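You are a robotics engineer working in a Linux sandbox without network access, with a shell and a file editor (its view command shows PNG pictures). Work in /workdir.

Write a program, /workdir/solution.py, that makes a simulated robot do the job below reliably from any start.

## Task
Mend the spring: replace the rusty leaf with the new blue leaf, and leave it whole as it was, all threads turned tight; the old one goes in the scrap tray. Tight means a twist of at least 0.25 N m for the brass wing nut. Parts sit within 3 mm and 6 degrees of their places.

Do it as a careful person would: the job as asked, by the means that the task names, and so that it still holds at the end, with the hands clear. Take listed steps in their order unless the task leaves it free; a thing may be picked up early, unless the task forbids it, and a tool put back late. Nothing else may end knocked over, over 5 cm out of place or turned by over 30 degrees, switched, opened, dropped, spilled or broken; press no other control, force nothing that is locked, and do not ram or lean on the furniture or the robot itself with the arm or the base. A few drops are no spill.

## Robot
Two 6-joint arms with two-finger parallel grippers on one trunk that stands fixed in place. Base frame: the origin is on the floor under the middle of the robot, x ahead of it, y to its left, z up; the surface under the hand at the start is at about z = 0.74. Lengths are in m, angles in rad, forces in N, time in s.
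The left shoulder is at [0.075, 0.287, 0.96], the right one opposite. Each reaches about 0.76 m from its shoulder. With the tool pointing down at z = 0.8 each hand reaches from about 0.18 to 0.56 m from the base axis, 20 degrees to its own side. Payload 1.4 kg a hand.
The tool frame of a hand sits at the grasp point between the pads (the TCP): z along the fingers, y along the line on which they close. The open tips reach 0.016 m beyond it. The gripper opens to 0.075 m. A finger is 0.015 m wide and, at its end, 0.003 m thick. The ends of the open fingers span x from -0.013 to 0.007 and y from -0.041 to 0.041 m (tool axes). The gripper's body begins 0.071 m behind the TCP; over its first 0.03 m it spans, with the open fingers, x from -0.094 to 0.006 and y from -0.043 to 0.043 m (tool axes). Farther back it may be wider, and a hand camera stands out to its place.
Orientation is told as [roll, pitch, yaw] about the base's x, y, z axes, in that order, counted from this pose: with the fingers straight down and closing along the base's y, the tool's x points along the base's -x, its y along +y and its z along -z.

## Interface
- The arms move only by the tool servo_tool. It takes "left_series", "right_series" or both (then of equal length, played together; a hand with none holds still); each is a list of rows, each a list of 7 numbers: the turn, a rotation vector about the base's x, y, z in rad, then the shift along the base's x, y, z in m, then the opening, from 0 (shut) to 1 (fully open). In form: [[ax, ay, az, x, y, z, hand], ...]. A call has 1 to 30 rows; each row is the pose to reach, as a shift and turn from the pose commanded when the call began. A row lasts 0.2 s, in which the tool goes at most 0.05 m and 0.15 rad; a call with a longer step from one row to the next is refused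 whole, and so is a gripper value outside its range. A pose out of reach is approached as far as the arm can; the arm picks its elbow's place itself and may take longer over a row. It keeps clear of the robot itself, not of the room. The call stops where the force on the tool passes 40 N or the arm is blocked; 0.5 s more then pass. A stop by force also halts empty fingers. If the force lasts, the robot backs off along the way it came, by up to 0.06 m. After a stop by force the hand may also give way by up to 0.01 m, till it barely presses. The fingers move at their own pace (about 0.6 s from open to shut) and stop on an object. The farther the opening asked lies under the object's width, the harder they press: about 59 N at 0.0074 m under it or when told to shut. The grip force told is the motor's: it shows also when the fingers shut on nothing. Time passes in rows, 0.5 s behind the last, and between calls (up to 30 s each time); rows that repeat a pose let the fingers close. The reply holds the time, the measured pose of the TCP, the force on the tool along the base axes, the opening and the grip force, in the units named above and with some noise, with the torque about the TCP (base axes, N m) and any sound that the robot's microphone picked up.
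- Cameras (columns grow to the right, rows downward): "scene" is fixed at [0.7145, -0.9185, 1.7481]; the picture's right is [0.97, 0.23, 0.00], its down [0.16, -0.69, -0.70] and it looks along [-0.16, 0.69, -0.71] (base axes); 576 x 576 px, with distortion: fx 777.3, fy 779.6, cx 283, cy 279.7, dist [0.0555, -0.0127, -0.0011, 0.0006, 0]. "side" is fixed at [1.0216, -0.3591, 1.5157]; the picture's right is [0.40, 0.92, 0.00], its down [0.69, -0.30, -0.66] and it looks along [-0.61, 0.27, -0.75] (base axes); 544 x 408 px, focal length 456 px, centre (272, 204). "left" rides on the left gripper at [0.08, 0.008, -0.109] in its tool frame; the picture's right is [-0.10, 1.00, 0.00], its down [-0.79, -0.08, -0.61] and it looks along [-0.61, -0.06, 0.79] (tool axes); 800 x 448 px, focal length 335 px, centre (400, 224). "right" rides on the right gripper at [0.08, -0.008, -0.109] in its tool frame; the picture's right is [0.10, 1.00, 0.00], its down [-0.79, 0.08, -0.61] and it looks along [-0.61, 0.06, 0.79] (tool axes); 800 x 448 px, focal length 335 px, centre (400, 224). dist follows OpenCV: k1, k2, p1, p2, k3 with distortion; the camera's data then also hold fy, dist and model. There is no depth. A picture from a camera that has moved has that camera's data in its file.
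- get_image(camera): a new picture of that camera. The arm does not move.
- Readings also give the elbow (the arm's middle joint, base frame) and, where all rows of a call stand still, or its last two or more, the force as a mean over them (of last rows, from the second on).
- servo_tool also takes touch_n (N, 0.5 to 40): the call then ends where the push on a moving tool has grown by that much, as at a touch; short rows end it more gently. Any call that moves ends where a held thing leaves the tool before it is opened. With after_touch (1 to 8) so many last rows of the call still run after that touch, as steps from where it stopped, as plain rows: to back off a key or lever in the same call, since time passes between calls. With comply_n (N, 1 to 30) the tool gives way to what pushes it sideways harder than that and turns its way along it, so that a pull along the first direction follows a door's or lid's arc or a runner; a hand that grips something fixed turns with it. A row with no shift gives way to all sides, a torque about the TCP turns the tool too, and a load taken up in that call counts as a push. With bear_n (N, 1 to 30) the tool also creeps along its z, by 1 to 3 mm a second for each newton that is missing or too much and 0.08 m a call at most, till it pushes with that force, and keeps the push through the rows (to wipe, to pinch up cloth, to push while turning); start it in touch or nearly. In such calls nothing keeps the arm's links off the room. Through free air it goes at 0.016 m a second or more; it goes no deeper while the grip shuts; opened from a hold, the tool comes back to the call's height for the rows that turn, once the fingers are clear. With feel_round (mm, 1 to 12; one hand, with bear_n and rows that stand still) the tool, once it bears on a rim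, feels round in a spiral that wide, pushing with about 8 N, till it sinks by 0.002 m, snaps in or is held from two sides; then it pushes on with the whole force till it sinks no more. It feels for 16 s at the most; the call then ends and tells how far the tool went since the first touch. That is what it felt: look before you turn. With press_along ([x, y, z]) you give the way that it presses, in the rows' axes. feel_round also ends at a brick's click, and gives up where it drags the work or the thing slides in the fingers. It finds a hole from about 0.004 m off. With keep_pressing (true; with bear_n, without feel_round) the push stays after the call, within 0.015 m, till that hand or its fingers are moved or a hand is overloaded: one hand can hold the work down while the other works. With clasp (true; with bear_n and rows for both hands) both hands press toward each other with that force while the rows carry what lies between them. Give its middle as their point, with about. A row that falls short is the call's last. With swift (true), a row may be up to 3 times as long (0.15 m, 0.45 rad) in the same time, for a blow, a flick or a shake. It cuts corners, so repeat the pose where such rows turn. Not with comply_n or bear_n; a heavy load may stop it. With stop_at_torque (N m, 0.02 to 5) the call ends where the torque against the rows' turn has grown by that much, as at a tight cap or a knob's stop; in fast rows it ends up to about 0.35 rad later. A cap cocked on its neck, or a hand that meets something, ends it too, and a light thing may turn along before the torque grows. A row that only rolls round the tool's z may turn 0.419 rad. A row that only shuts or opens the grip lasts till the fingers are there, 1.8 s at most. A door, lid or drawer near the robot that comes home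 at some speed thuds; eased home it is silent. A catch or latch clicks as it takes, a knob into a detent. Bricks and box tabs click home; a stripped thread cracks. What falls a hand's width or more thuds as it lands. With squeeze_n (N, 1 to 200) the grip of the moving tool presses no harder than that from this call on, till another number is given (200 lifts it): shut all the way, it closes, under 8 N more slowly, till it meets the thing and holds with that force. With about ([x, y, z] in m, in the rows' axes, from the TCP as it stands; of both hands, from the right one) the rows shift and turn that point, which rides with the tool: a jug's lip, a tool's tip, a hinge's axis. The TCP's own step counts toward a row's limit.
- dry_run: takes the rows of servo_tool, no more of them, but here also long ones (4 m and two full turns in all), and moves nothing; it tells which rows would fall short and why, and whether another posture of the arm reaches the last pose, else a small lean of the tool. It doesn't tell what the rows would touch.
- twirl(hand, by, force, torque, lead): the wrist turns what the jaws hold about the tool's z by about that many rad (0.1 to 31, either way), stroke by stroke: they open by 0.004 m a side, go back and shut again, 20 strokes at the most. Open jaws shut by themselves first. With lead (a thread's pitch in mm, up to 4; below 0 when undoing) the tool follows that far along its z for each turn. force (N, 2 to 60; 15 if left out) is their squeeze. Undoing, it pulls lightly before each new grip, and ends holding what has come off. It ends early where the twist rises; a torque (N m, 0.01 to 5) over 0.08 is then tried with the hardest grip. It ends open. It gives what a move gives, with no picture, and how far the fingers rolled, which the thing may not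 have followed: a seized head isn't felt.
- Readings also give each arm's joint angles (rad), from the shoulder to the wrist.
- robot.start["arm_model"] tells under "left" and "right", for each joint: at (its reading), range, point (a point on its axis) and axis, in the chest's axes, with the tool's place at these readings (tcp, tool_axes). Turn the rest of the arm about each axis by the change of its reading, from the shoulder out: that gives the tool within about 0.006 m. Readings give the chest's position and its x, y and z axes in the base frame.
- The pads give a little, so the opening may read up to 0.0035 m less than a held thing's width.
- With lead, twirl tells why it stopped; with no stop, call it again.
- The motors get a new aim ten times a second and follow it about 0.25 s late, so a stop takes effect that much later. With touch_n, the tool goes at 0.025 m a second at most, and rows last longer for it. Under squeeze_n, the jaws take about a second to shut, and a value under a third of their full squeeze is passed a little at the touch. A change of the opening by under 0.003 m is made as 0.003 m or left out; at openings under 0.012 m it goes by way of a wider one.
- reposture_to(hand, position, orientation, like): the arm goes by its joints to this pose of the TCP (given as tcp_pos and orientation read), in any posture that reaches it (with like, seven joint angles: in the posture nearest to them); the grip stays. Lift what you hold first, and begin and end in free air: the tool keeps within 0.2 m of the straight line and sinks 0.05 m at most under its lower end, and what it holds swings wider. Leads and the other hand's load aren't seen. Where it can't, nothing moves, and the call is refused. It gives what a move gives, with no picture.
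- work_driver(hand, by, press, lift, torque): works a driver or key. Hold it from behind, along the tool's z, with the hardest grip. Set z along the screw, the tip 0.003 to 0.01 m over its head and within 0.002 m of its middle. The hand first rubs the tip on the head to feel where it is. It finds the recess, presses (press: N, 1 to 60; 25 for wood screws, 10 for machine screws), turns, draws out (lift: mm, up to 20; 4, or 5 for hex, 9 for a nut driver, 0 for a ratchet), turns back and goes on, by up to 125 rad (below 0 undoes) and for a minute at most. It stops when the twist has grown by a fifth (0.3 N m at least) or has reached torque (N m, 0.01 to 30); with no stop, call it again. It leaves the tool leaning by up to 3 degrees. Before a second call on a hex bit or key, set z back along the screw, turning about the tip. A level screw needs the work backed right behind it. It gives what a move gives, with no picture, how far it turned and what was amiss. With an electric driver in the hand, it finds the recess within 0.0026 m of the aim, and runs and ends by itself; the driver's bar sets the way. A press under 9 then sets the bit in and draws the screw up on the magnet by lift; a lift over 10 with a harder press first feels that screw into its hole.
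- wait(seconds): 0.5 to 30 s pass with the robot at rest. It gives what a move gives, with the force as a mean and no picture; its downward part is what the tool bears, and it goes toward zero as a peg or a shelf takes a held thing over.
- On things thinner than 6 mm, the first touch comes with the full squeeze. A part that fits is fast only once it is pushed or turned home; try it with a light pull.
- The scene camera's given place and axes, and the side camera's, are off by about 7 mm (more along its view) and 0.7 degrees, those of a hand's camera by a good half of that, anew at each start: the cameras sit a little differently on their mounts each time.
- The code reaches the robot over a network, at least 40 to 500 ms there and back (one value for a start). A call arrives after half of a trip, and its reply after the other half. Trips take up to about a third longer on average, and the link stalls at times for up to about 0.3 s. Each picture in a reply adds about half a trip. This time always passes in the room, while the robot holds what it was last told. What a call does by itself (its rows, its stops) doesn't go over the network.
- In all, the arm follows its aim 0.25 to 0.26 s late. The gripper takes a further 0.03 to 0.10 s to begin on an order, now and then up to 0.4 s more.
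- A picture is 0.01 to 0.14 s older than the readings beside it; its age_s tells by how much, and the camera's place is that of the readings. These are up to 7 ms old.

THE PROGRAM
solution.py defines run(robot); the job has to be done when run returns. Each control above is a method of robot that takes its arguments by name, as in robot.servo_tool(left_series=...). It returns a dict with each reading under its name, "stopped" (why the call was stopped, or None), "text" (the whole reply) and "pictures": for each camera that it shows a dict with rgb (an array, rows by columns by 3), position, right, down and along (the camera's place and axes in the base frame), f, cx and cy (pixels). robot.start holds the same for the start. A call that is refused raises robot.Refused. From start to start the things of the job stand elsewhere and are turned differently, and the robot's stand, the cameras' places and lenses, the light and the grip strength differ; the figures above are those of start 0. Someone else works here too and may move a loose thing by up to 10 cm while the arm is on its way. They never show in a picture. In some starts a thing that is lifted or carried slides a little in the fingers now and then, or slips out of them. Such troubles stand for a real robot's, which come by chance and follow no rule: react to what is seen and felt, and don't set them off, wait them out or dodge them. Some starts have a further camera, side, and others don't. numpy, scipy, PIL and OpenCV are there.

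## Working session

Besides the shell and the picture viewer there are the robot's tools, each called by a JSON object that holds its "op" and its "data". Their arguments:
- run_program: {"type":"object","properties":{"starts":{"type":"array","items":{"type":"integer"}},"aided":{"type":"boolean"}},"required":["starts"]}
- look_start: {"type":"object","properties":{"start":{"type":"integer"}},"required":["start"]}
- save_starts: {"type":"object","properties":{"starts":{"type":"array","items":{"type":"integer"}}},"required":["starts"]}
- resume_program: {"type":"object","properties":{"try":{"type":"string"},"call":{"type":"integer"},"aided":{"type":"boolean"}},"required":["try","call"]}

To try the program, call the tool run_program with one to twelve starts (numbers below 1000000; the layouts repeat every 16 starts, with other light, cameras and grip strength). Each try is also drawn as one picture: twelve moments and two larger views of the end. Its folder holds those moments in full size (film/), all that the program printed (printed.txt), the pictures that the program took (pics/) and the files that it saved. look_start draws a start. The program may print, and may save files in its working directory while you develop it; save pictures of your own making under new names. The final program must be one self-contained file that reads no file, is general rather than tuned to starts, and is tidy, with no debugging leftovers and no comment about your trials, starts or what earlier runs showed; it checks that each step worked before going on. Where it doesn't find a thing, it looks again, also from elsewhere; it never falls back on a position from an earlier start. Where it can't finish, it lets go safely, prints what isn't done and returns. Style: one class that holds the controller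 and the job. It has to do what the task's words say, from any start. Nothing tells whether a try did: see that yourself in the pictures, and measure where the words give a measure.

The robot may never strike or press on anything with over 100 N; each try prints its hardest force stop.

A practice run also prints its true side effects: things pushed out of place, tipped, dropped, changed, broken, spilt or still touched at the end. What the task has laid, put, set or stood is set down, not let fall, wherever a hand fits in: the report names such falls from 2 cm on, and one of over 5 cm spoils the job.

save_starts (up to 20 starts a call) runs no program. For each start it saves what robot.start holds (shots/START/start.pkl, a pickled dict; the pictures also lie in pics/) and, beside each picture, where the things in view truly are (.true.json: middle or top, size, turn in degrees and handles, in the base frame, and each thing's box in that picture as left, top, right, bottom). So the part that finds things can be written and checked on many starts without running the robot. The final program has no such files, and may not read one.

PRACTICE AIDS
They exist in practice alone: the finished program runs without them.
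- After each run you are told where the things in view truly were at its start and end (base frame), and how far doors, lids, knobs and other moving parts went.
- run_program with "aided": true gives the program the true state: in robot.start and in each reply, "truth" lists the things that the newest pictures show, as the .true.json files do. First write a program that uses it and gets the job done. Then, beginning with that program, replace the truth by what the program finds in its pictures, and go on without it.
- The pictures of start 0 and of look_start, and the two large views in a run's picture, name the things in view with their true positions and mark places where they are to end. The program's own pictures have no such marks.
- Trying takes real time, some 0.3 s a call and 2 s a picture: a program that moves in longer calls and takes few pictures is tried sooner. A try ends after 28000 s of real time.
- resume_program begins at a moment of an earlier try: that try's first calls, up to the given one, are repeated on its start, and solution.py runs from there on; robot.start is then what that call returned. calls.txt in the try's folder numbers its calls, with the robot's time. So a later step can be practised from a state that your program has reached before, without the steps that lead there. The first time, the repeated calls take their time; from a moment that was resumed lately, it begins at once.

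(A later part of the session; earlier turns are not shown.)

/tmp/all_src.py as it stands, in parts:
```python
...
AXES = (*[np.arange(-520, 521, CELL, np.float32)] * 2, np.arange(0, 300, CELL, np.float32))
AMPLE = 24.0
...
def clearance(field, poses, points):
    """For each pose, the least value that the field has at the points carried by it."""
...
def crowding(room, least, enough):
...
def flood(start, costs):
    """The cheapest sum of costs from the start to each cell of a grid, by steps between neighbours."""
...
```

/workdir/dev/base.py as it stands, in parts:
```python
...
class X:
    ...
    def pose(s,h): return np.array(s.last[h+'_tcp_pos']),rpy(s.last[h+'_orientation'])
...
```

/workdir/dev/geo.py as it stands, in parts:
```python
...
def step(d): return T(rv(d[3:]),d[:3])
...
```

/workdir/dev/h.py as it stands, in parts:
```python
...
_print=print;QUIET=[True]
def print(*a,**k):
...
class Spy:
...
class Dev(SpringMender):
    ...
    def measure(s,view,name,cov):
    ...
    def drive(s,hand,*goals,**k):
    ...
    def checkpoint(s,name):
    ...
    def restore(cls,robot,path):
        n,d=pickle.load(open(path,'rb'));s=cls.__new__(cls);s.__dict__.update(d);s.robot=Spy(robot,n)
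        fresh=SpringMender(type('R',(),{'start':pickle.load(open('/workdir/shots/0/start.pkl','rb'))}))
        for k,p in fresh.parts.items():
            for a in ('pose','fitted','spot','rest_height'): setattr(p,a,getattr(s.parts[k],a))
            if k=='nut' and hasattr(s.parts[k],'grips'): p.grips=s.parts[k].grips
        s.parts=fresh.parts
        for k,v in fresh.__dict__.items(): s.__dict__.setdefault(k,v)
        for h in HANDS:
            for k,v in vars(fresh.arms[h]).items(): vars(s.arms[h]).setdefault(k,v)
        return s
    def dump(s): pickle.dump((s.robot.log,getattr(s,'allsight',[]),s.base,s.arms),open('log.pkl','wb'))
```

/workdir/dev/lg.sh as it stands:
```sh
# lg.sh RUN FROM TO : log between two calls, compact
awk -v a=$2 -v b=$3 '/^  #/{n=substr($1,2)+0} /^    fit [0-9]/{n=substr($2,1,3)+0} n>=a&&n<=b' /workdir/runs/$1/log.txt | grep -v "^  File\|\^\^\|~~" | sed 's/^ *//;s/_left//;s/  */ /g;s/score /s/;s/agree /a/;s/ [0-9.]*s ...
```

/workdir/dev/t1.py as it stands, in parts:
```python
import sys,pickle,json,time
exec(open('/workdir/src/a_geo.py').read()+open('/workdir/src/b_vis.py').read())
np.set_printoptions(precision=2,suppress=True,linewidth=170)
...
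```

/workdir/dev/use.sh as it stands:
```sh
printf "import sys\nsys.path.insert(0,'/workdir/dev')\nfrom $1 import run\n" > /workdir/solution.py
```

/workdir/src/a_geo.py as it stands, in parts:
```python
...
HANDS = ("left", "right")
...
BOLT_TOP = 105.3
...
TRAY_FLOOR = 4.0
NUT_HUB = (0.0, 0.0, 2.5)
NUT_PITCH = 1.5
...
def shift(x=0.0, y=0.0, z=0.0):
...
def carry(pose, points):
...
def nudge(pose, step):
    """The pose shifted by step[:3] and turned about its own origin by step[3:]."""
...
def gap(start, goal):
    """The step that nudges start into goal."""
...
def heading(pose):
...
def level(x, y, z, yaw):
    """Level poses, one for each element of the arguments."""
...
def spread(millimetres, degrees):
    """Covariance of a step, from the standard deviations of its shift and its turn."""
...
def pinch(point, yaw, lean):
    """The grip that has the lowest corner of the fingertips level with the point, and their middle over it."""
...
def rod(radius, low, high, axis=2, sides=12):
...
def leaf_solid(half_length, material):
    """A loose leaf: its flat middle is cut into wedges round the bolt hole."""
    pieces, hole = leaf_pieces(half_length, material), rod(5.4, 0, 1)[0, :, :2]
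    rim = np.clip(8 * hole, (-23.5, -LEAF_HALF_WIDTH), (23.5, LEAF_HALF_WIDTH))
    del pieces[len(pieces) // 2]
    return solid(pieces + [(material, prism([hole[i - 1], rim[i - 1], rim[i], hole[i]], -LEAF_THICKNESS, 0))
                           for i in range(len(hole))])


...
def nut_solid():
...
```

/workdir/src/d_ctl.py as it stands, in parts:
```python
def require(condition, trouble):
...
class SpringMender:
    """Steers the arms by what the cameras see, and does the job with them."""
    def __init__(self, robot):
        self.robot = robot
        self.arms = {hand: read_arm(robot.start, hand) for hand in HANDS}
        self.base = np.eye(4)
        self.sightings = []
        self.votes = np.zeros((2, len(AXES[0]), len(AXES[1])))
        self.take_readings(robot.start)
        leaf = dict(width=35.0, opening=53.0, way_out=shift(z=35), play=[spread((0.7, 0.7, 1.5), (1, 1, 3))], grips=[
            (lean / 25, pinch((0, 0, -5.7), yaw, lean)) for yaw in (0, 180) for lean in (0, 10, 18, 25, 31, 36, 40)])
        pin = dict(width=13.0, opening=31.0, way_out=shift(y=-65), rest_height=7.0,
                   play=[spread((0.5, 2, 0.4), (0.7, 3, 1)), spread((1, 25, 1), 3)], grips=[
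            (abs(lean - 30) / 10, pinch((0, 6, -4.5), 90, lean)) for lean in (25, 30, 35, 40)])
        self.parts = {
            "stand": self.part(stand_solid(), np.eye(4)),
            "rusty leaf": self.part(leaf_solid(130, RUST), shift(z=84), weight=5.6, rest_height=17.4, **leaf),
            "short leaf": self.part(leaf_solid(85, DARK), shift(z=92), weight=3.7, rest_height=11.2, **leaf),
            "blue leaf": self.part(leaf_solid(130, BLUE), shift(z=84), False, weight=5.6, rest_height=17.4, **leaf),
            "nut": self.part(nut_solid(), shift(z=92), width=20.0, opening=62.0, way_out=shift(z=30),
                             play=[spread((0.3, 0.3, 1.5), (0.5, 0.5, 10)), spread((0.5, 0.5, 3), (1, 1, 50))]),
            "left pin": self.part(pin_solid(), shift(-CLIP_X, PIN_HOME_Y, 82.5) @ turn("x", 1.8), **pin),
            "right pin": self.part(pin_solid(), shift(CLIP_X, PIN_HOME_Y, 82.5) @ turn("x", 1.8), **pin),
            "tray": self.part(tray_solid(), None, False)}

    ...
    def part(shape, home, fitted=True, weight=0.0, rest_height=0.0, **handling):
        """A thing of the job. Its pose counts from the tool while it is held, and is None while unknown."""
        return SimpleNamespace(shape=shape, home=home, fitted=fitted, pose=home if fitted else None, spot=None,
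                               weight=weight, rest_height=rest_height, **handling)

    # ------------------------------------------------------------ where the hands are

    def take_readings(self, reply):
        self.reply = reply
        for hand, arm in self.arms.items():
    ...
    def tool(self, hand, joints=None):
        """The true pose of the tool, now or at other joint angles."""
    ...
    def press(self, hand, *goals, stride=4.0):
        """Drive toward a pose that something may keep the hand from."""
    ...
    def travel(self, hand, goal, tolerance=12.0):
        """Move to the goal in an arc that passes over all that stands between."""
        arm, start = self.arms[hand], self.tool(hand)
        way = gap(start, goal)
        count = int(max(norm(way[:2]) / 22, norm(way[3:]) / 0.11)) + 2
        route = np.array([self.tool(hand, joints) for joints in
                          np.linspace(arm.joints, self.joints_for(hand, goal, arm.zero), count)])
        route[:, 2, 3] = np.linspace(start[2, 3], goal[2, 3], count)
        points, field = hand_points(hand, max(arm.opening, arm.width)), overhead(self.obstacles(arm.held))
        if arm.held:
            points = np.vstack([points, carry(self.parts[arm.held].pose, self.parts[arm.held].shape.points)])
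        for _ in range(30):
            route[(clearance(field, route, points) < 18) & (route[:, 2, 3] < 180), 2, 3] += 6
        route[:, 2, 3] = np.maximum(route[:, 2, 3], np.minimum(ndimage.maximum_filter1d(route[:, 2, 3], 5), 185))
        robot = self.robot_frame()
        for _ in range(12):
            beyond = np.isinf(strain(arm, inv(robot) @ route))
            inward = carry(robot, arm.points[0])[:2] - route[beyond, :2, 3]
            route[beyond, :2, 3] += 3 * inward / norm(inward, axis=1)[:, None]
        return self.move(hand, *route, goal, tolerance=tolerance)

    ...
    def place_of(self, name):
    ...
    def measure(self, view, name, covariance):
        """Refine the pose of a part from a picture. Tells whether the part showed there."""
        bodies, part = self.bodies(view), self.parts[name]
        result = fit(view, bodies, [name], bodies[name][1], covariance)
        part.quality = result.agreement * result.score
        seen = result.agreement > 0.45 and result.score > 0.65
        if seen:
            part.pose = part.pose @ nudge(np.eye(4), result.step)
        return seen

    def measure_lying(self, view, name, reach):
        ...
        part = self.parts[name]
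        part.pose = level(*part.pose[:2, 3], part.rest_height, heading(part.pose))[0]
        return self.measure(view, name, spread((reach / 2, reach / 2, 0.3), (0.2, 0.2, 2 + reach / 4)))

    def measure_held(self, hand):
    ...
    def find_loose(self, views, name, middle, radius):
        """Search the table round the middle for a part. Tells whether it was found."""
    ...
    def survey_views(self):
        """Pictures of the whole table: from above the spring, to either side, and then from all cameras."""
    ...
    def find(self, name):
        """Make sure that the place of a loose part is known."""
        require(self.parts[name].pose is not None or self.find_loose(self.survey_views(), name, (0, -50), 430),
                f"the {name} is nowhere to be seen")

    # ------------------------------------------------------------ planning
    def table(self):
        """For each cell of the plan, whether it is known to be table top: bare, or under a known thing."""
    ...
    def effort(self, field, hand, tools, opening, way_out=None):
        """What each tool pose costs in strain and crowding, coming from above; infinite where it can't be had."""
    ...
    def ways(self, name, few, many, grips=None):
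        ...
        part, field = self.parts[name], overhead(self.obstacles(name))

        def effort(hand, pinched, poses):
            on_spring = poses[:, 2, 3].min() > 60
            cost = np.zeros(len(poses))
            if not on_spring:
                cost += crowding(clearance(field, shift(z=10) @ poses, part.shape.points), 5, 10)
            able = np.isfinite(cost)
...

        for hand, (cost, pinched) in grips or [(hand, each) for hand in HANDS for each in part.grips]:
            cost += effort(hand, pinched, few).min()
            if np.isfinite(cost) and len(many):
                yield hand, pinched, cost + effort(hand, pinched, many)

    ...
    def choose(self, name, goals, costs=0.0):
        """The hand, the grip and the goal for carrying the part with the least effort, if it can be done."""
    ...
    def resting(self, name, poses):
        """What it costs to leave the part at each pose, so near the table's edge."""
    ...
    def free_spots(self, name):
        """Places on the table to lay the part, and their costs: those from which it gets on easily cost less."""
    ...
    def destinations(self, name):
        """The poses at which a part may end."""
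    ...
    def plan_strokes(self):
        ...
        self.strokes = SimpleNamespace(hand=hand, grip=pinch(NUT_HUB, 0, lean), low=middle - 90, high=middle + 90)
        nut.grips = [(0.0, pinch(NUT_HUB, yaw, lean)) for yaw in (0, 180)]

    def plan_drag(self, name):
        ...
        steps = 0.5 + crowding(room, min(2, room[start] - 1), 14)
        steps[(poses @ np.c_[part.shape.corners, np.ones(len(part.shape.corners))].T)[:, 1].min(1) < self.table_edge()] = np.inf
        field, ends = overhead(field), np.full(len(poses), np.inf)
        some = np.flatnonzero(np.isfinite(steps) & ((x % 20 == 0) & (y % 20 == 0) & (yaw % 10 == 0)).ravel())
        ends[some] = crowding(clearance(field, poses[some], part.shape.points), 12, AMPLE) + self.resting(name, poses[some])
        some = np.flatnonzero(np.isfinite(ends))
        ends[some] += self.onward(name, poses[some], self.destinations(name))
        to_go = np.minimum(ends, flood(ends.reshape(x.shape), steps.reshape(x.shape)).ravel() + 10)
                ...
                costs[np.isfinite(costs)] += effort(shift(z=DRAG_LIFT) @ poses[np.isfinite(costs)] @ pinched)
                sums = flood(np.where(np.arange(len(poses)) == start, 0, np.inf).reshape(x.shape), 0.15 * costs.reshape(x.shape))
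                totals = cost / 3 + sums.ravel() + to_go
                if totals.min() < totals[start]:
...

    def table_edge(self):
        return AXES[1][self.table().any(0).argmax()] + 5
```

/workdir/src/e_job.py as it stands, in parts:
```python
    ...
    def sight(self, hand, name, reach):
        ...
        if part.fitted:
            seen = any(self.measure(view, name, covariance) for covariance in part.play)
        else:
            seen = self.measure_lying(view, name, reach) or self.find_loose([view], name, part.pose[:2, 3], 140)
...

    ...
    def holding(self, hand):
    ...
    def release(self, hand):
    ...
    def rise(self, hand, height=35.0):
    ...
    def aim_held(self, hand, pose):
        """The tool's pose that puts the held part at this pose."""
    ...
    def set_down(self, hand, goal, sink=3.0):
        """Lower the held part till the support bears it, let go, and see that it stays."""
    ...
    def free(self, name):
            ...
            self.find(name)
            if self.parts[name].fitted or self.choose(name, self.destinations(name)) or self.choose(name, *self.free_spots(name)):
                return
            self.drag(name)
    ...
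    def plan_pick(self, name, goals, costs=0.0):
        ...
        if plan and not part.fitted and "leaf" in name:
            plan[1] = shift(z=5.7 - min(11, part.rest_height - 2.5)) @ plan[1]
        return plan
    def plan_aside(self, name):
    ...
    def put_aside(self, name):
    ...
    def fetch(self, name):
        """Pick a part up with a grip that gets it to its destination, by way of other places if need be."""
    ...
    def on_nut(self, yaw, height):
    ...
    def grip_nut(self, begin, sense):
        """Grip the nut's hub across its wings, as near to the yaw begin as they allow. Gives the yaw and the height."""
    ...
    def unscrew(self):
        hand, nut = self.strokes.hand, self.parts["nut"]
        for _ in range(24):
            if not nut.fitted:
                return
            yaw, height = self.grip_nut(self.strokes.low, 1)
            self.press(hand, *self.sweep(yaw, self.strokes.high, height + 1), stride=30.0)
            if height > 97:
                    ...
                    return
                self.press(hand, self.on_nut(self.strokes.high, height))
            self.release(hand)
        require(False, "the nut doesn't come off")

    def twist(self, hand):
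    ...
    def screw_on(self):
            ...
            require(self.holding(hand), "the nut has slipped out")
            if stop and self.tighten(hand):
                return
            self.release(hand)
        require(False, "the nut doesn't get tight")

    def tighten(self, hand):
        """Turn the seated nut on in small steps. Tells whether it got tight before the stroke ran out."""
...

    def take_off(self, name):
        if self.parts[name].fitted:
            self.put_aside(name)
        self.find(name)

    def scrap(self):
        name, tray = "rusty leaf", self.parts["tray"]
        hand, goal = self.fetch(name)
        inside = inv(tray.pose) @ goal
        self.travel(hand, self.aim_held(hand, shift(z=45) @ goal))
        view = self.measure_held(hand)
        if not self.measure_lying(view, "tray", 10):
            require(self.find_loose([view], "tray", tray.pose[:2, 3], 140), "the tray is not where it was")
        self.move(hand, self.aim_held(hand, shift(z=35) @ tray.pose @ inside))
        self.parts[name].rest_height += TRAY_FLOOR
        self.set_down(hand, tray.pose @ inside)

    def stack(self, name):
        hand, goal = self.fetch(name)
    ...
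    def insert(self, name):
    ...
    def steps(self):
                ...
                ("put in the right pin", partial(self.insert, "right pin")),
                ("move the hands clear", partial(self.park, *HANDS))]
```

View /workdir/view/z.png

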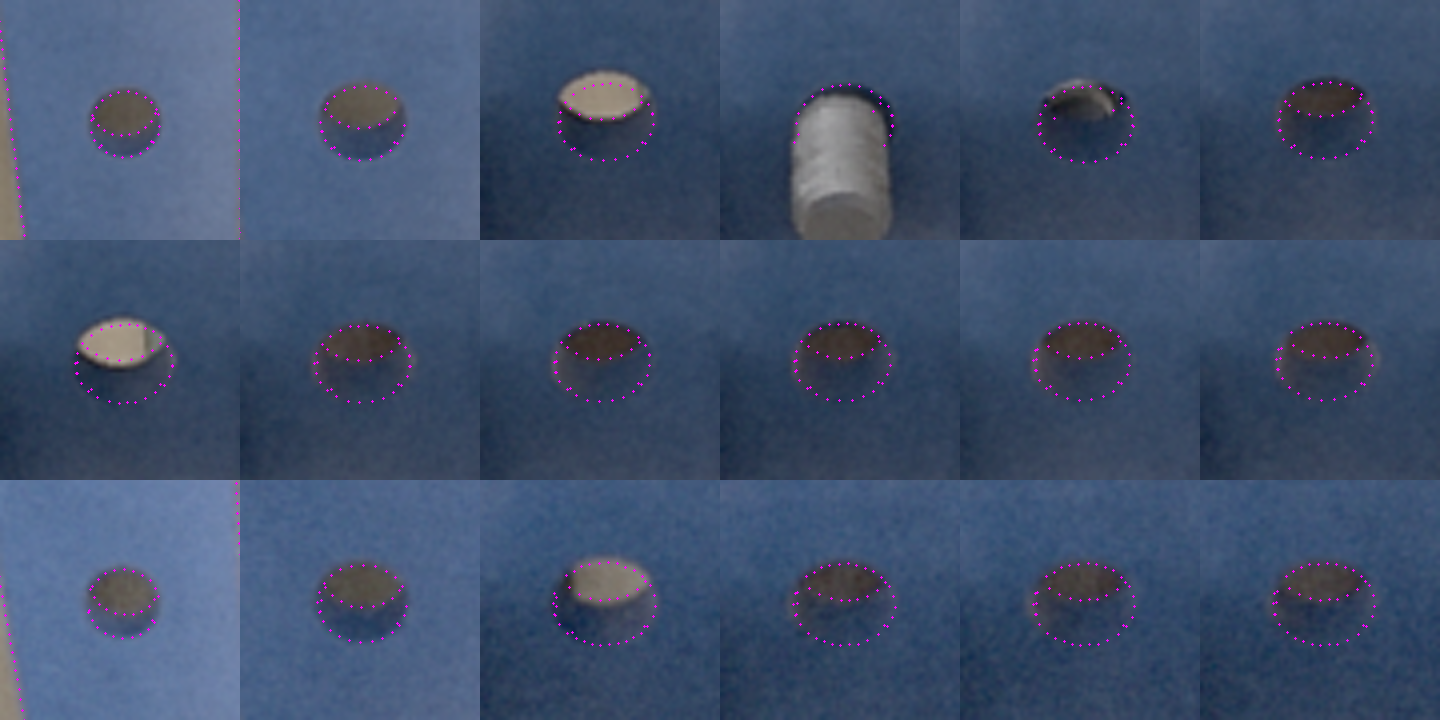

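```bash
cd /workdir; cat > dev/ed.py <<'E'
def sub(f,*pairs):
    p='/workdir/src/'+f;s=open(p).read()
    for a,b in zip(pairs[::2],pairs[1::2]):
        assert s.count(a)==1,(s.count(a),a)
        s=s.replace(a,b)
    open(p,'w').write(s)
E
python3 - <<'E'
import sys;sys.path.insert(0,'dev')
from ed import sub
sub('a_geo.py','rod(5.4, 0, 1)','rod(5.7, 0, 1)')
sub('d_ctl.py',
'''        leaf = dict(width=35.0, opening=53.0, way_out=shift(z=35), play=[spread((0.7, 0.7, 1.5), (1, 1, 3))], grips=[
            (lean / 25, pinch((0, 0, -5.7), yaw, lean)) for yaw in (0, 180) for lean in (0, 10, 18, 25, 31, 36, 40)])
        pin = dict(width=13.0, opening=31.0, way_out=shift(y=-65), rest_height=7.0,
                   play=[spread((0.5, 2, 0.4), (0.7, 3, 1)), spread((1, 25, 1), 3)], grips=[
            (abs(lean - 30) / 10, pinch((0, 6, -4.5), 90, lean)) for lean in (25, 30, 35, 40)])
''','''        leaf = dict(width=35.0, opening=53.0, way_out=shift(z=35), freedom=(0, 0, 0, 0, 0, 1),
                    play=[spread((0.7, 0.7, 1), (0.7, 0.7, 3)), spread((1, 1, 10), (3, 3, 8))],
                    grips=[(lean / 25, pinch((0, 0, -5.7), yaw, lean))
                           for yaw in (0, 180) for lean in (0, 10, 18, 25, 31, 36, 40)])
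        pin = dict(width=13.0, opening=31.0, way_out=shift(y=-65), freedom=(0, 1, 0, 0, 0, 0), rest_height=7.0,
                   play=[spread((0.5, 2, 0.4), (0.7, 3, 1)), spread((1, 25, 1), 3)],
                   grips=[(abs(lean - 30) / 10, pinch((0, 6, -4.5), 90, lean)) for lean in (25, 30, 35, 40)])
        nut = dict(width=20.0, opening=62.0, way_out=shift(z=30), freedom=(0, 0, 1, 0, 0, 1),
                   play=[spread((0.3, 0.3, 1.5), (0.5, 0.5, 10)), spread((0.5, 0.5, 4), (1, 1, 50))])
''',
'''            "nut": self.part(nut_solid(), shift(z=92), width=20.0, opening=62.0, way_out=shift(z=30),
                             play=[spread((0.3, 0.3, 1.5), (0.5, 0.5, 10)), spread((0.5, 0.5, 3), (1, 1, 50))]),
''','''            "nut": self.part(nut_solid(), shift(z=92), **nut),
''',
'''        """A thing of the job. Its pose counts from the tool while it is held, and is None while unknown."""
        return SimpleNamespace(shape=shape, home=home, fitted=fitted, pose=home if fitted else None, spot=None,
                               weight=weight, rest_height=rest_height, **handling)
''','''        """A thing of the job. Its pose counts from the tool while it is held, and is None while unknown.

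        While it is fitted on the spring, freedom tells which steps it can make from its home, play how far
        from there to look for it, and way_out how it comes off.
        """
        return SimpleNamespace(shape=shape, home=home, fitted=fitted, pose=home if fitted else None, spot=None,
                               weight=weight, rest_height=rest_height, fitters=HANDS, **handling)
''',
'''        part.quality = result.agreement * result.score
''','',
'''        part.pose = level(*part.pose[:2, 3], part.rest_height, heading(part.pose))[0]
        return self.measure(view, name, spread((reach / 2, reach / 2, 0.3), (0.2, 0.2, 2 + reach / 4)))
''','''        part.pose = level(*part.pose[:2, 3], part.rest_height + TRAY_FLOOR * self.in_tray(name), heading(part.pose))[0]
        return self.measure(view, name, spread((reach / 2, reach / 2, 0.3), (0.2, 0.2, 2 + reach / 4)))

    def measure_fitted(self, view, name):
        part = self.parts[name]
        part.pose = nudge(part.home, gap(part.home, part.pose) * part.freedom)
        return any(self.measure(view, name, covariance) for covariance in part.play)

    def in_tray(self, name):
        part, tray = self.parts[name], self.parts["tray"]
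        if part is tray or part.pose is None or tray.pose is None:
            return False
        return (np.abs(carry(inv(tray.pose) @ part.pose, part.shape.corners)[:, :2]) < (156, 51)).all()
''',
'''        """Make sure that the place of a loose part is known."""
        require(self.parts[name].pose is not None or self.find_loose(self.survey_views(), name, (0, -50), 430),
                f"the {name} is nowhere to be seen")
''','''        """Make sure that the place of a part is known: search the table for it, and then the spring."""
        part = self.parts[name]
        if part.pose is not None:
            return
        views = self.survey_views()
        if not self.find_loose(views, name, (0, -50), 430):
            part.pose = part.home
            part.fitted = part.home is not None and self.measure_fitted(views[0], name)
            if not part.fitted:
                part.pose = None
        require(part.pose is not None, f"the {name} is nowhere to be seen")
''',
'''            cost = np.zeros(len(poses))
            if not on_spring:
''','''            cost = np.full(len(poses), np.inf if on_spring and hand not in part.fitters else 0.0)
            if not on_spring:
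''',
'''            cost += effort(hand, pinched, few).min()
''','''            cost += 0 if grips else effort(hand, pinched, few).min()
''',
'''        nut.grips = [(0.0, pinch(NUT_HUB, yaw, lean)) for yaw in (0, 180)]
''','''        nut.fitters, nut.grips = [hand], [(0.0, pinch(NUT_HUB, yaw, lean)) for yaw in (0, 180)]
''',
'''        steps[(poses @ np.c_[part.shape.corners, np.ones(len(part.shape.corners))].T)[:, 1].min(1) < self.table_edge()] = np.inf
''','''        table_edge = AXES[1][self.table().any(0).argmax()] + 5
        steps[(poses[:, 1, :3] @ part.shape.corners.T).min(1) + poses[:, 1, 3] < table_edge] = np.inf
''',
'''        ends[some] = crowding(clearance(field, poses[some], part.shape.points), 12, AMPLE) + self.resting(name, poses[some])
''','''        ends[some] = crowding(clearance(field, poses[some], part.shape.points), 12, AMPLE)
        ends[some] += self.resting(name, poses[some])
''',
'''                sums = flood(np.where(np.arange(len(poses)) == start, 0, np.inf).reshape(x.shape), 0.15 * costs.reshape(x.shape))
''','''                sums = flood(np.where((x == 0) & (y == 0) & (yaw == 0), 0, np.inf), 0.15 * costs.reshape(x.shape))
''',
'''
    def table_edge(self):
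        return AXES[1][self.table().any(0).argmax()] + 5
''','')
sub('e_job.py',
'''            seen = any(self.measure(view, name, covariance) for covariance in part.play)
''','''            seen = self.measure_fitted(view, name)
''',
'''            if self.parts[name].fitted or self.choose(name, self.destinations(name)) or self.choose(name, *self.free_spots(name)):
''','''            if self.choose(name, self.destinations(name)) or self.choose(name, *self.free_spots(name)):
''',
'min(11, part.rest_height - 2.5)','min(9, part.rest_height - 2.5)',
'''        for _ in range(24):
            if not nut.fitted:
                return
''','''        for _ in range(24):
            self.find("nut")
            if not nut.fitted:
                return
''',
'''                self.press(hand, self.on_nut(self.strokes.high, height))
            self.release(hand)
''','''                self.press(hand, self.on_nut(self.strokes.high, height))
            self.release(hand)
            nut.pose[2, 3] = height + NUT_PITCH / 2
''',
'''        for _ in range(30):
            if nut.fitted:
                yaw, height = self.grip_nut(self.strokes.high, -1)
            else:
                goal = self.fetch("nut")[1]
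''','''        for _ in range(30):
            self.find("nut")
            if nut.fitted:
                yaw, height = self.grip_nut(self.strokes.high, -1)
            else:
                self.fetch("nut")
                goal = level(0, 0, BOLT_TOP, heading(self.on_nut(self.strokes.high, 0) @ nut.pose))[0]
''',
'''            if stop and self.tighten(hand):
                return
            self.release(hand)
''','''            if stop and self.tighten(hand):
                return
            self.release(hand)
            nut.pose[2, 3] = max(height - NUT_PITCH / 2, 92)
''',
'''    def take_off(self, name):
        if self.parts[name].fitted:
            self.put_aside(name)
        self.find(name)
''','''    def take_off(self, name):
        self.find(name)
        if self.parts[name].fitted:
            self.put_aside(name)
''',
'''        name, tray = "rusty leaf", self.parts["tray"]
        hand, goal = self.fetch(name)
''','''        name, tray = "rusty leaf", self.parts["tray"]
        self.find(name)
        if self.in_tray(name):
            return
        hand, goal = self.fetch(name)
''',
'''        self.parts[name].rest_height += TRAY_FLOOR
        self.set_down(hand, tray.pose @ inside)
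''','''        self.set_down(hand, tray.pose @ inside)
        require(self.in_tray(name), "the rusty leaf is not in the tray")
''',
'''                ("move the hands clear", partial(self.park, *HANDS))]
''','''                ("move the hands clear", partial(self.park, *HANDS))]

    def recover(self):
        """After a trouble, leave both hands empty and clear of the work."""
        self.take_readings(self.robot.wait(seconds=1.0))
        for hand, arm in self.arms.items():
            if arm.held:
                name, part = arm.held, self.parts[arm.held]
                if self.holding(hand) and not part.fitted:
                    self.rise(hand, 15)
                    goal = self.plan_aside(name)[2]
                    self.travel(hand, self.aim_held(hand, shift(z=35) @ goal))
                    self.set_down(hand, goal)
                    continue
                self.release(hand)
                part.pose = part.pose if part.fitted else None
            if not arm.parked and self.sightings:
                self.rise(hand)

    def let_go(self):
        """Lower whatever is still in a hand onto what lies below it, and open."""
        for hand, arm in self.arms.items():
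            if arm.held:
                self.drive(hand, shift(z=-self.place_of(arm.held)[2, 3]) @ self.tool(hand), stride=4.0, touch_n=6)
                self.release(hand)
                self.rise(hand)

    def attempt(self, action):
        try:
            action()
        except Exception as trouble:
            print("Trouble:", trouble)
            return False
        return True

    def mend(self):
        """Do the steps in their order, and try each a few times."""
        steps, troubles = self.steps(), 0
        while steps and troubles < 5:
            if self.attempt(steps[0][1]):
                steps, troubles = steps[1:], 0
            else:
                troubles += 1
                if not any(self.attempt(self.recover) for _ in range(2)):
                    self.attempt(self.let_go)
        if steps:
            self.attempt(partial(self.park, *HANDS))
            print("Not done:", "; ".join(title for title, _ in steps))
        else:
            print("The spring is mended.")


def run(robot):
    SpringMender(robot).mend()
''')
E
cat > dev/k.py <<'E'
"""full flow with logs and a checkpoint after each step; resumes from /workdir/dev/from.txt if robot.start is not a true start"""
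from h import *
from h import _print
import traceback
class K(Dev):
    first=0
    def steps(s):
        def wrap(k,title,step):
            def go():
                print('=== step',k,title);step();s.checkpoint(str(k+1));_print('%d:#%d'%(k,s.robot.n),end=' ');s.dump()
            return title,go
        return [wrap(k,*e) for k,e in enumerate(super().steps())][s.first:s.last]
    def attempt(s,action):
        def go():
            try: action()
            except Exception as e:
                print('!! #%d'%s.robot.n,traceback.format_exc());_print('[#%d %s]'%(s.robot.n,str(e)[:90]),end=' ');raise
        return super().attempt(go)
def run(robot):
    t=time.time()
    if robot.start['time']>1:
        path,first,*last=open('/workdir/dev/from.txt').read().split()
        s=K.restore(robot,path);s.first=int(first);s.last=int(last[0]) if last else 99
    else: s=K(Spy(robot));s.last=99
    try: s.mend()
    finally: s.dump();_print('t=%.0f real=%.0f'%(s.reply['time'],time.time()-t))
E
python3 - <<'E'
s=open('/workdir/dev/h.py').read()
s=s.replace("""            for a in ('pose','fitted','spot','rest_height'): setattr(p,a,getattr(s.parts[k],a))
            if k=='nut' and hasattr(s.parts[k],'grips'): p.grips=s.parts[k].grips""","""            for a in ('pose','fitted','spot'): setattr(p,a,getattr(s.parts[k],a))
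            if k=='nut' and hasattr(s.parts[k],'grips'): p.grips=s.parts[k].grips;p.fitters=[s.strokes.hand]""")
open('/workdir/dev/h.py','w').write(s)
E
echo "/workdir/runs/022_start4/cp_7.pkl 7" > dev/from.txt; sh dev/use.sh k; cd /tmp && python3 -c "
import sys;sys.path.insert(0,'/workdir');import solution"
```

```text
(no output)
```

{"op": "resume_program", "data": {"try": "022_start4", "call": 209}}

```text
start 4: the program ran to its end; ended at 679 s after 69 calls; force stops 0; side effects: none; picture: runs/024_start4/film.png
truly, at the start (base frame, m): long black leaf middle [0.435, 0.223, 0.804], turned -45.0 degrees; blue leaf middle [0.305, 0.289, 0.749], turned -139.0 degrees; short black leaf middle [0.435, 0.223, 0.826], turned -45.0 degrees; red clip pin middle [0.354, 0.294, 0.824], turned -45.0 degrees; red clip pin middle [0.507, 0.142, 0.824], turned -45.0 degrees; brass wing nut middle [0.435, 0.223, 0.844], turned -45.0 degrees; rusty leaf middle [0.435, 0.223, 0.815], turned -45.0 degrees; scrap top [0.53, -0.064, 0.744], turned -45.0 degrees; scrap tray middle [0.53, -0.064, 0.752], turned -45.0 degrees; leaflet middle [0.662, 0.426, 0.873], turned -35.0 degrees
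truly, at the end (base frame, m): long black leaf middle [0.435, 0.223, 0.804], turned -45.0 degrees; blue leaf middle [0.434, 0.222, 0.815], turned 135.0 degrees; short black leaf middle [0.324, 0.237, 0.746], turned -45.0 degrees; red clip pin middle [0.265, 0.144, 0.747], turned -180.0 degrees; red clip pin middle [0.567, 0.236, 0.747], turned -120.0 degrees; brass wing nut middle [0.488, 0.319, 0.752], turned -44.0 degrees; rusty leaf middle [0.522, -0.057, 0.753], turned -44.0 degrees; scrap top [0.53, -0.064, 0.744], turned -45.0 degrees; leaflet middle [0.662, 0.426, 0.873], turned -35.0 degrees
7:#263 [#267 no hand can get at the short leaf] [#269 no hand can get at the short leaf] [#271 no hand can get at the short leaf] [#273 no hand can get at the short leaf] [#275 no hand can get at the short leaf] t=679 real=99
```

```bash
cd /workdir; sh dev/lg.sh 024_start4 221 268
```

```text
#221 t573 l -> (3 -45 134) off [4.4 2.2 1.5 | 0.66 -1.05 0.11] F [ 0. -0. -4.] M [0. 0.04 0.04] w 34.9 
fit 222 stand n 171 s0.93 a0.92 [0.2 0.1 -2.7 | -0.46 -0.73 0.00]
fit 222 blue leaf n 269 s0.94 a0.92 [-0.2 -0.1 1.0 | 0.68 -0.39 0.01]
meas blue leaf True (4.5 -42.5 130.6 | -0.1 0.7 -179.9) in hand (2.4 0.1 4.9 | -179.3 0.3 -0.0)
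#223 t577 l -> (2 -0 123) off [0.7 0.0 0.6 | 0.22 -0.37 -0.03] F [-4. -3. -5.] M [0.02 0.02 0.05] w 34.9 
fit 224 stand n 210 s0.89 a0.99 [-1.2 0.3 0.3 | -0.08 0.43 0.46]
fit 224 blue leaf n 267 s0.95 a0.90 [-0.7 0.2 -0.7 | -0.31 -0.08 0.02]
meas blue leaf True (2.3 -0.3 118.2 | -0.6 0.8 179.6) in hand (1.8 -0.1 5.6 | -179.6 0.4 -0.0)
#225 t579 l -> (2 0 124) off [1.8 -0.0 -0.8 | 0.43 -0.51 -0.12] F [-2. -2. -5.] M [-0.02 0.02 -0.04] w 34.9 
#226 t581 l -> (2 0 124) off [0.6 0.5 -1.0 | 0.03 -0.30 -0.19] F [-4. -3. -5.] M [ 0.03 -0. 0.01] w 34.9 
#227 t582 l -> (2 0 124) off [1.0 0.2 -0.7 | 0.14 -0.36 0.05] F [-5. -2. -6.] M [ 0.01 -0.02 -0.06] w 34.9 
#228 t584 l -> (2 0 124) off [0.8 0.3 -0.6 | 0.14 -0.36 0.05] F [-4. -2. -5.] M [-0. -0.01 -0.01] w 34.9 
#229 t586 l -> (2 0 124) off [0.5 0.5 -1.1 | 0.00 -0.02 0.05] F [-4. -2. -4.] M [-0.01 -0.03 0.04] w 34.9 
#230 t587 l -> (2 0 124) off [0.4 0.3 -0.7 | 0.00 -0.02 0.05] F [-2. -1. -6.] M [-0.04 -0.02 0.03] w 34.9 
#231 t590 l -> (2 0 108) off [3.9 2.4 11.2 | 0.45 -0.72 0.06] F [4. 1. 2.] M [-0.04 0.03 -0.01] w 34.9 
fit 232 stand n 218 s0.87 a0.98 [-0.6 0.4 1.1 | -0.09 -0.06 -0.03]
fit 232 blue leaf n 269 s0.94 a0.87 [-0.3 0.1 -0.6 | -0.61 -0.09 -0.02]
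meas blue leaf True (4.5 2.1 112.4 | -1.2 0.6 -179.9) in hand (1.5 -0.2 6.2 | 179.8 0.5 -0.0)
#233 t592 l -> (1 0 125) off [0.5 -0.3 -2.8 | -0.04 0.19 0.16] F [-1. -0. -6.] M [0.02 0.01 0.01] w 34.9 
#234 t594 l -> (1 0 125) off [-0.5 -0.5 -1.8 | -0.32 0.28 -0.24] F [-0. -0. -6.] M [0.04 0.02 0.06] w 34.9 
fit 235 stand n 238 s0.88 a0.97 [-1.5 -0.5 0.8 | -0.12 -0.02 0.01]
fit 235 blue leaf n 267 s0.96 a0.78 [-0.4 -0.1 -0.5 | 1.67 -0.41 -0.02]
meas blue leaf True (0.8 0.2 115.5 | 1.8 -0.7 179.8) in hand (1.1 -0.1 6.7 | -178.6 0.9 0.0)
#236 t596 l -> (1 -0 125) off [1.6 1.8 -0.7 | 0.18 -0.20 -0.04] F [ 5. 3. -4.] M [-0.04 0.03 0. ] w 34.9 
#237 t598 l -> (1 -0 125) off [0.1 0.3 0.4 | 0.18 -0.20 -0.04] F [ 4. 3. -5.] M [-0.03 -0.01 -0.05] w 34.9 
#238 t601 l -> (1 -0 109) off [2.5 0.6 9.5 | 0.54 -0.84 -0.09] F [4. 2. 1.] M [-0.09 0.02 0.01] w 34.9 
fit 239 stand n 243 s0.81 a0.95 [0.5 -0.2 0.3 | -0.12 -0.14 -0.16]
fit 239 blue leaf n 267 s0.94 a0.90 [0.4 0.1 0.5 | -1.24 0.35 0.02]
meas blue leaf True (1.7 1.3 112.0 | -1.9 1.1 -180.0) in hand (1.5 -0.1 6.2 | -179.8 0.6 -0.0)
#240 t603 l -> (1 0 125) off [1.6 -0.2 3.7 | 0.13 -0.58 0.29] F [ 3. 1. -4.] M [-0.01 0.04 0.1 ] w 34.9 
#241 t605 l -> (1 0 125) off [0.2 0.2 1.2 | -0.12 -0.07 -0.00] F [-2. -2. -5.] M [0.01 0.02 0.06] w 34.9 
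fit 242 stand n 222 s0.87 a0.98 [-0.5 0.2 0.0 | 0.13 0.18 0.22]
fit 242 blue leaf n 265 s0.94 a0.80 [0.7 0.2 1.2 | -1.62 0.38 -0.02]
meas blue leaf True (-0.3 -0.3 120.5 | -1.4 0.6 179.8) in hand (2.2 -0.3 5.0 | 178.6 0.2 0.0)
#243 t607 l -> (4 0 123) off [0.2 -0.4 1.4 | 0.23 0.00 -0.16] F [-4. -3. -6.] M [ 0.04 -0. 0.04] w 34.9 
#244 t610 l -> (4 0 107) off [2.4 1.2 11.0 | 0.21 -0.65 -0.16] F [3. 2. 2.] M [0.02 0.07 0.04] w 34.9 
fit 245 stand n 225 s0.87 a0.97 [-0.8 0.4 0.5 | -0.01 -0.33 -0.02]
fit 245 blue leaf n 262 s0.95 a0.79 [-0.4 -0.2 -0.6 | 1.02 -0.83 -0.06]
meas blue leaf True (4.6 1.2 112.5 | 0.7 -0.3 179.9) in hand (1.8 -0.2 5.6 | 179.6 1.0 0.1)
#246 t612 l -> (2 0 124) off [1.1 0.6 -2.9 | -0.28 -0.03 -0.07] F [ 3. 2. -6.] M [-0.01 0.04 0.03] w 34.9 
#247 t614 l -> (2 0 124) off [0.4 0.2 -0.5 | 0.12 0.05 -0.16] F [ 4. 2. -6.] M [-0.09 -0.01 -0.04] w 34.9 
fit 248 stand n 218 s0.89 a0.97 [-0.5 -0.6 0.7 | -0.05 0.07 -0.06]
fit 248 blue leaf n 268 s0.96 a0.89 [-0.3 -0.0 -0.5 | 0.37 0.49 0.10]
meas blue leaf True (0.3 1.3 117.0 | 0.1 0.5 -180.0) in hand (1.5 -0.1 6.1 | 180.0 0.5 -0.0)
#249 t617 l -> (0 0 124) off [-0.3 -0.2 -0.3 | -0.27 -0.14 -0.02] F [ 3. 1. -6.] M [-0.01 -0.03 0. ] w 34.9 
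#250 t619 l -> (0 0 108) off [2.0 1.9 9.5 | 0.50 -0.69 -0.05] F [3. 1. 2.] M [-0.11 -0.01 -0.05] w 34.9 
fit 251 stand n 236 s0.83 a0.97 [1.3 -0.5 -0.3 | 0.10 0.04 -0.11]
fit 251 blue leaf n 262 s0.95 a0.87 [-0.1 0.1 -0.3 | -0.56 -0.07 -0.03]
meas blue leaf True (0.2 2.1 111.2 | -1.1 0.6 180.0) in hand (1.4 -0.2 6.4 | 179.4 0.6 -0.0)
#252 t622 l -> (1 0 125) off [-0.1 0.1 1.5 | 0.31 -0.18 0.15] F [-3. -1. -6.] M [ 0.02 -0.06 -0.05] w 34.9 
fit 253 stand n 224 s0.90 a0.98 [0.5 -0.7 -0.2 | -0.09 0.21 -0.03]
fit 253 blue leaf n 269 s0.94 a0.86 [0.3 -0.1 0.7 | 0.81 0.08 0.05]
meas blue leaf True (-0.9 0.9 120.5 | 0.4 0.3 -179.8) in hand (1.7 -0.1 5.6 | -179.8 0.5 -0.1)
#254 t624 l -> (2 -1 124) off [0.4 0.7 1.5 | -0.19 -0.10 0.01] F [-1. -1. -5.] M [-0.04 0.01 -0.04] w 34.9 
#255 t626 l -> (2 -1 124) off [1.6 0.8 1.4 | 0.26 -0.18 -0.03] F [ 0. 1. -4.] M [-0.05 0.04 -0.03] w 34.9 
#256 t627 l -> (2 -1 124) off [0.4 0.5 -0.8 | 0.15 -0.12 -0.03] F [ 3. 2. -4.] M [-0.01 0.03 -0.03] w 34.9 
#257 t630 l -> (2 -1 108) off [0.2 0.2 2.3 | 0.38 -0.38 -0.00] F [ 1. -0. -4.] M [-0.03 0.04 -0.05] w 34.9 
fit 258 stand n 238 s0.83 a0.96 [0.2 -0.4 0.1 | 0.05 -0.04 0.02]
fit 258 blue leaf n 257 s0.96 a0.85 [-0.1 0.1 -1.3 | -0.90 -0.02 -0.02]
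meas blue leaf True (-0.0 -0.8 103.3 | -1.3 0.4 -180.0) in hand (1.6 -0.2 6.9 | 179.3 0.5 -0.0)
#259 t632 l -> (2 0 97) off [-0.5 0.5 0.9 | 0.05 -0.21 0.20] F [-1. -1. -5.] M [-0.01 0.09 0.04] w 34.9 
#260 t634 l -> (2 0 88) off [0.2 -0.4 2.9 | -0.16 0.15 -0.03] F [ 1. -0. 3.] M [ 0.14 -0.04 -0.06] w 34.9 
#261 open left 53 -> 52.9 f 0
#262 t637 l -> (0 -1 124) off [-0.9 -1.0 -0.5 | -0.43 0.55 -0.09] F [-2. -1. -1.] M [-0.01 -0.05 -0.01] w 52.9 
fit 263 stand n 644 s0.90 a0.90 [0.2 -0.3 0.4 | 0.13 -0.11 -0.10]
fit 263 blue leaf n 295 s0.99 a0.89 [0.0 0.5 -0.0 | -0.20 0.12 0.03]
meas blue leaf True (-0.0 -0.5 84.0 | -0.2 0.1 180.0) 
== checkpoint 8 call 263
=== step 8 put on the short leaf
#264 t641 l -> (-12 -109 88) off [-1.7 -0.7 0.8 | -0.16 -0.05 -0.29] F [1. 1. 2.] M [-0.03 0.04 -0.02] w 52.9 
fit 265 stand n 542 s0.88 a0.77 [1.1 0.7 -1.5 | -0.04 0.25 0.18]
fit 265 short leaf n 248 s0.96 a0.96 [0.3 0.1 0.1 | -0.02 0.06 -0.03]
meas short leaf True (-14.4 -108.6 11.3 | -0.0 0.1 0.2) 
#266 t644 l -> (-12 -109 42) off [-1.4 -1.1 1.5 | 0.03 0.62 0.07] F [-0. 0. 2.] M [-0.05 0.06 -0.03] w 52.9 
fit 267 stand n 667 s0.88 a0.62 [-0.3 -0.3 0.7 | -0.13 0.39 0.08]
fit 267 short leaf n 286 s0.50 a0.00 [-0.8 -1.6 -0.0 | -0.00 0.01 0.44]
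meas short leaf False (-14.4 -108.6 11.2 | 0.0 0.0 0.2) 
fit 267 short leaf n 184 s0.96 a0.95 [0.6 1.0 0.1 | 0.04 -0.27 -0.19]
meas short leaf True (-88.9 -69.0 11.3 | 0.0 -0.3 -0.2) 
!! #267 Traceback (most recent call last):
try: action()
print('=== step',k,title);step();s.checkpoint(str(k+1));_print('%d:#%d'%(k,s.robot.n),end=' ');s.dump()
hand, goal = self.fetch(name)
hand, goal = self.grasp(name, lambda: self.plan_pick(name, self.destinations(name)))
hand, pinched, purpose = plan() or require(False, f"no hand can get at the {name}")
raise RuntimeError(trouble)
RuntimeError: no hand can get at the short leaf

Trouble: no hand can get at the short leaf
```

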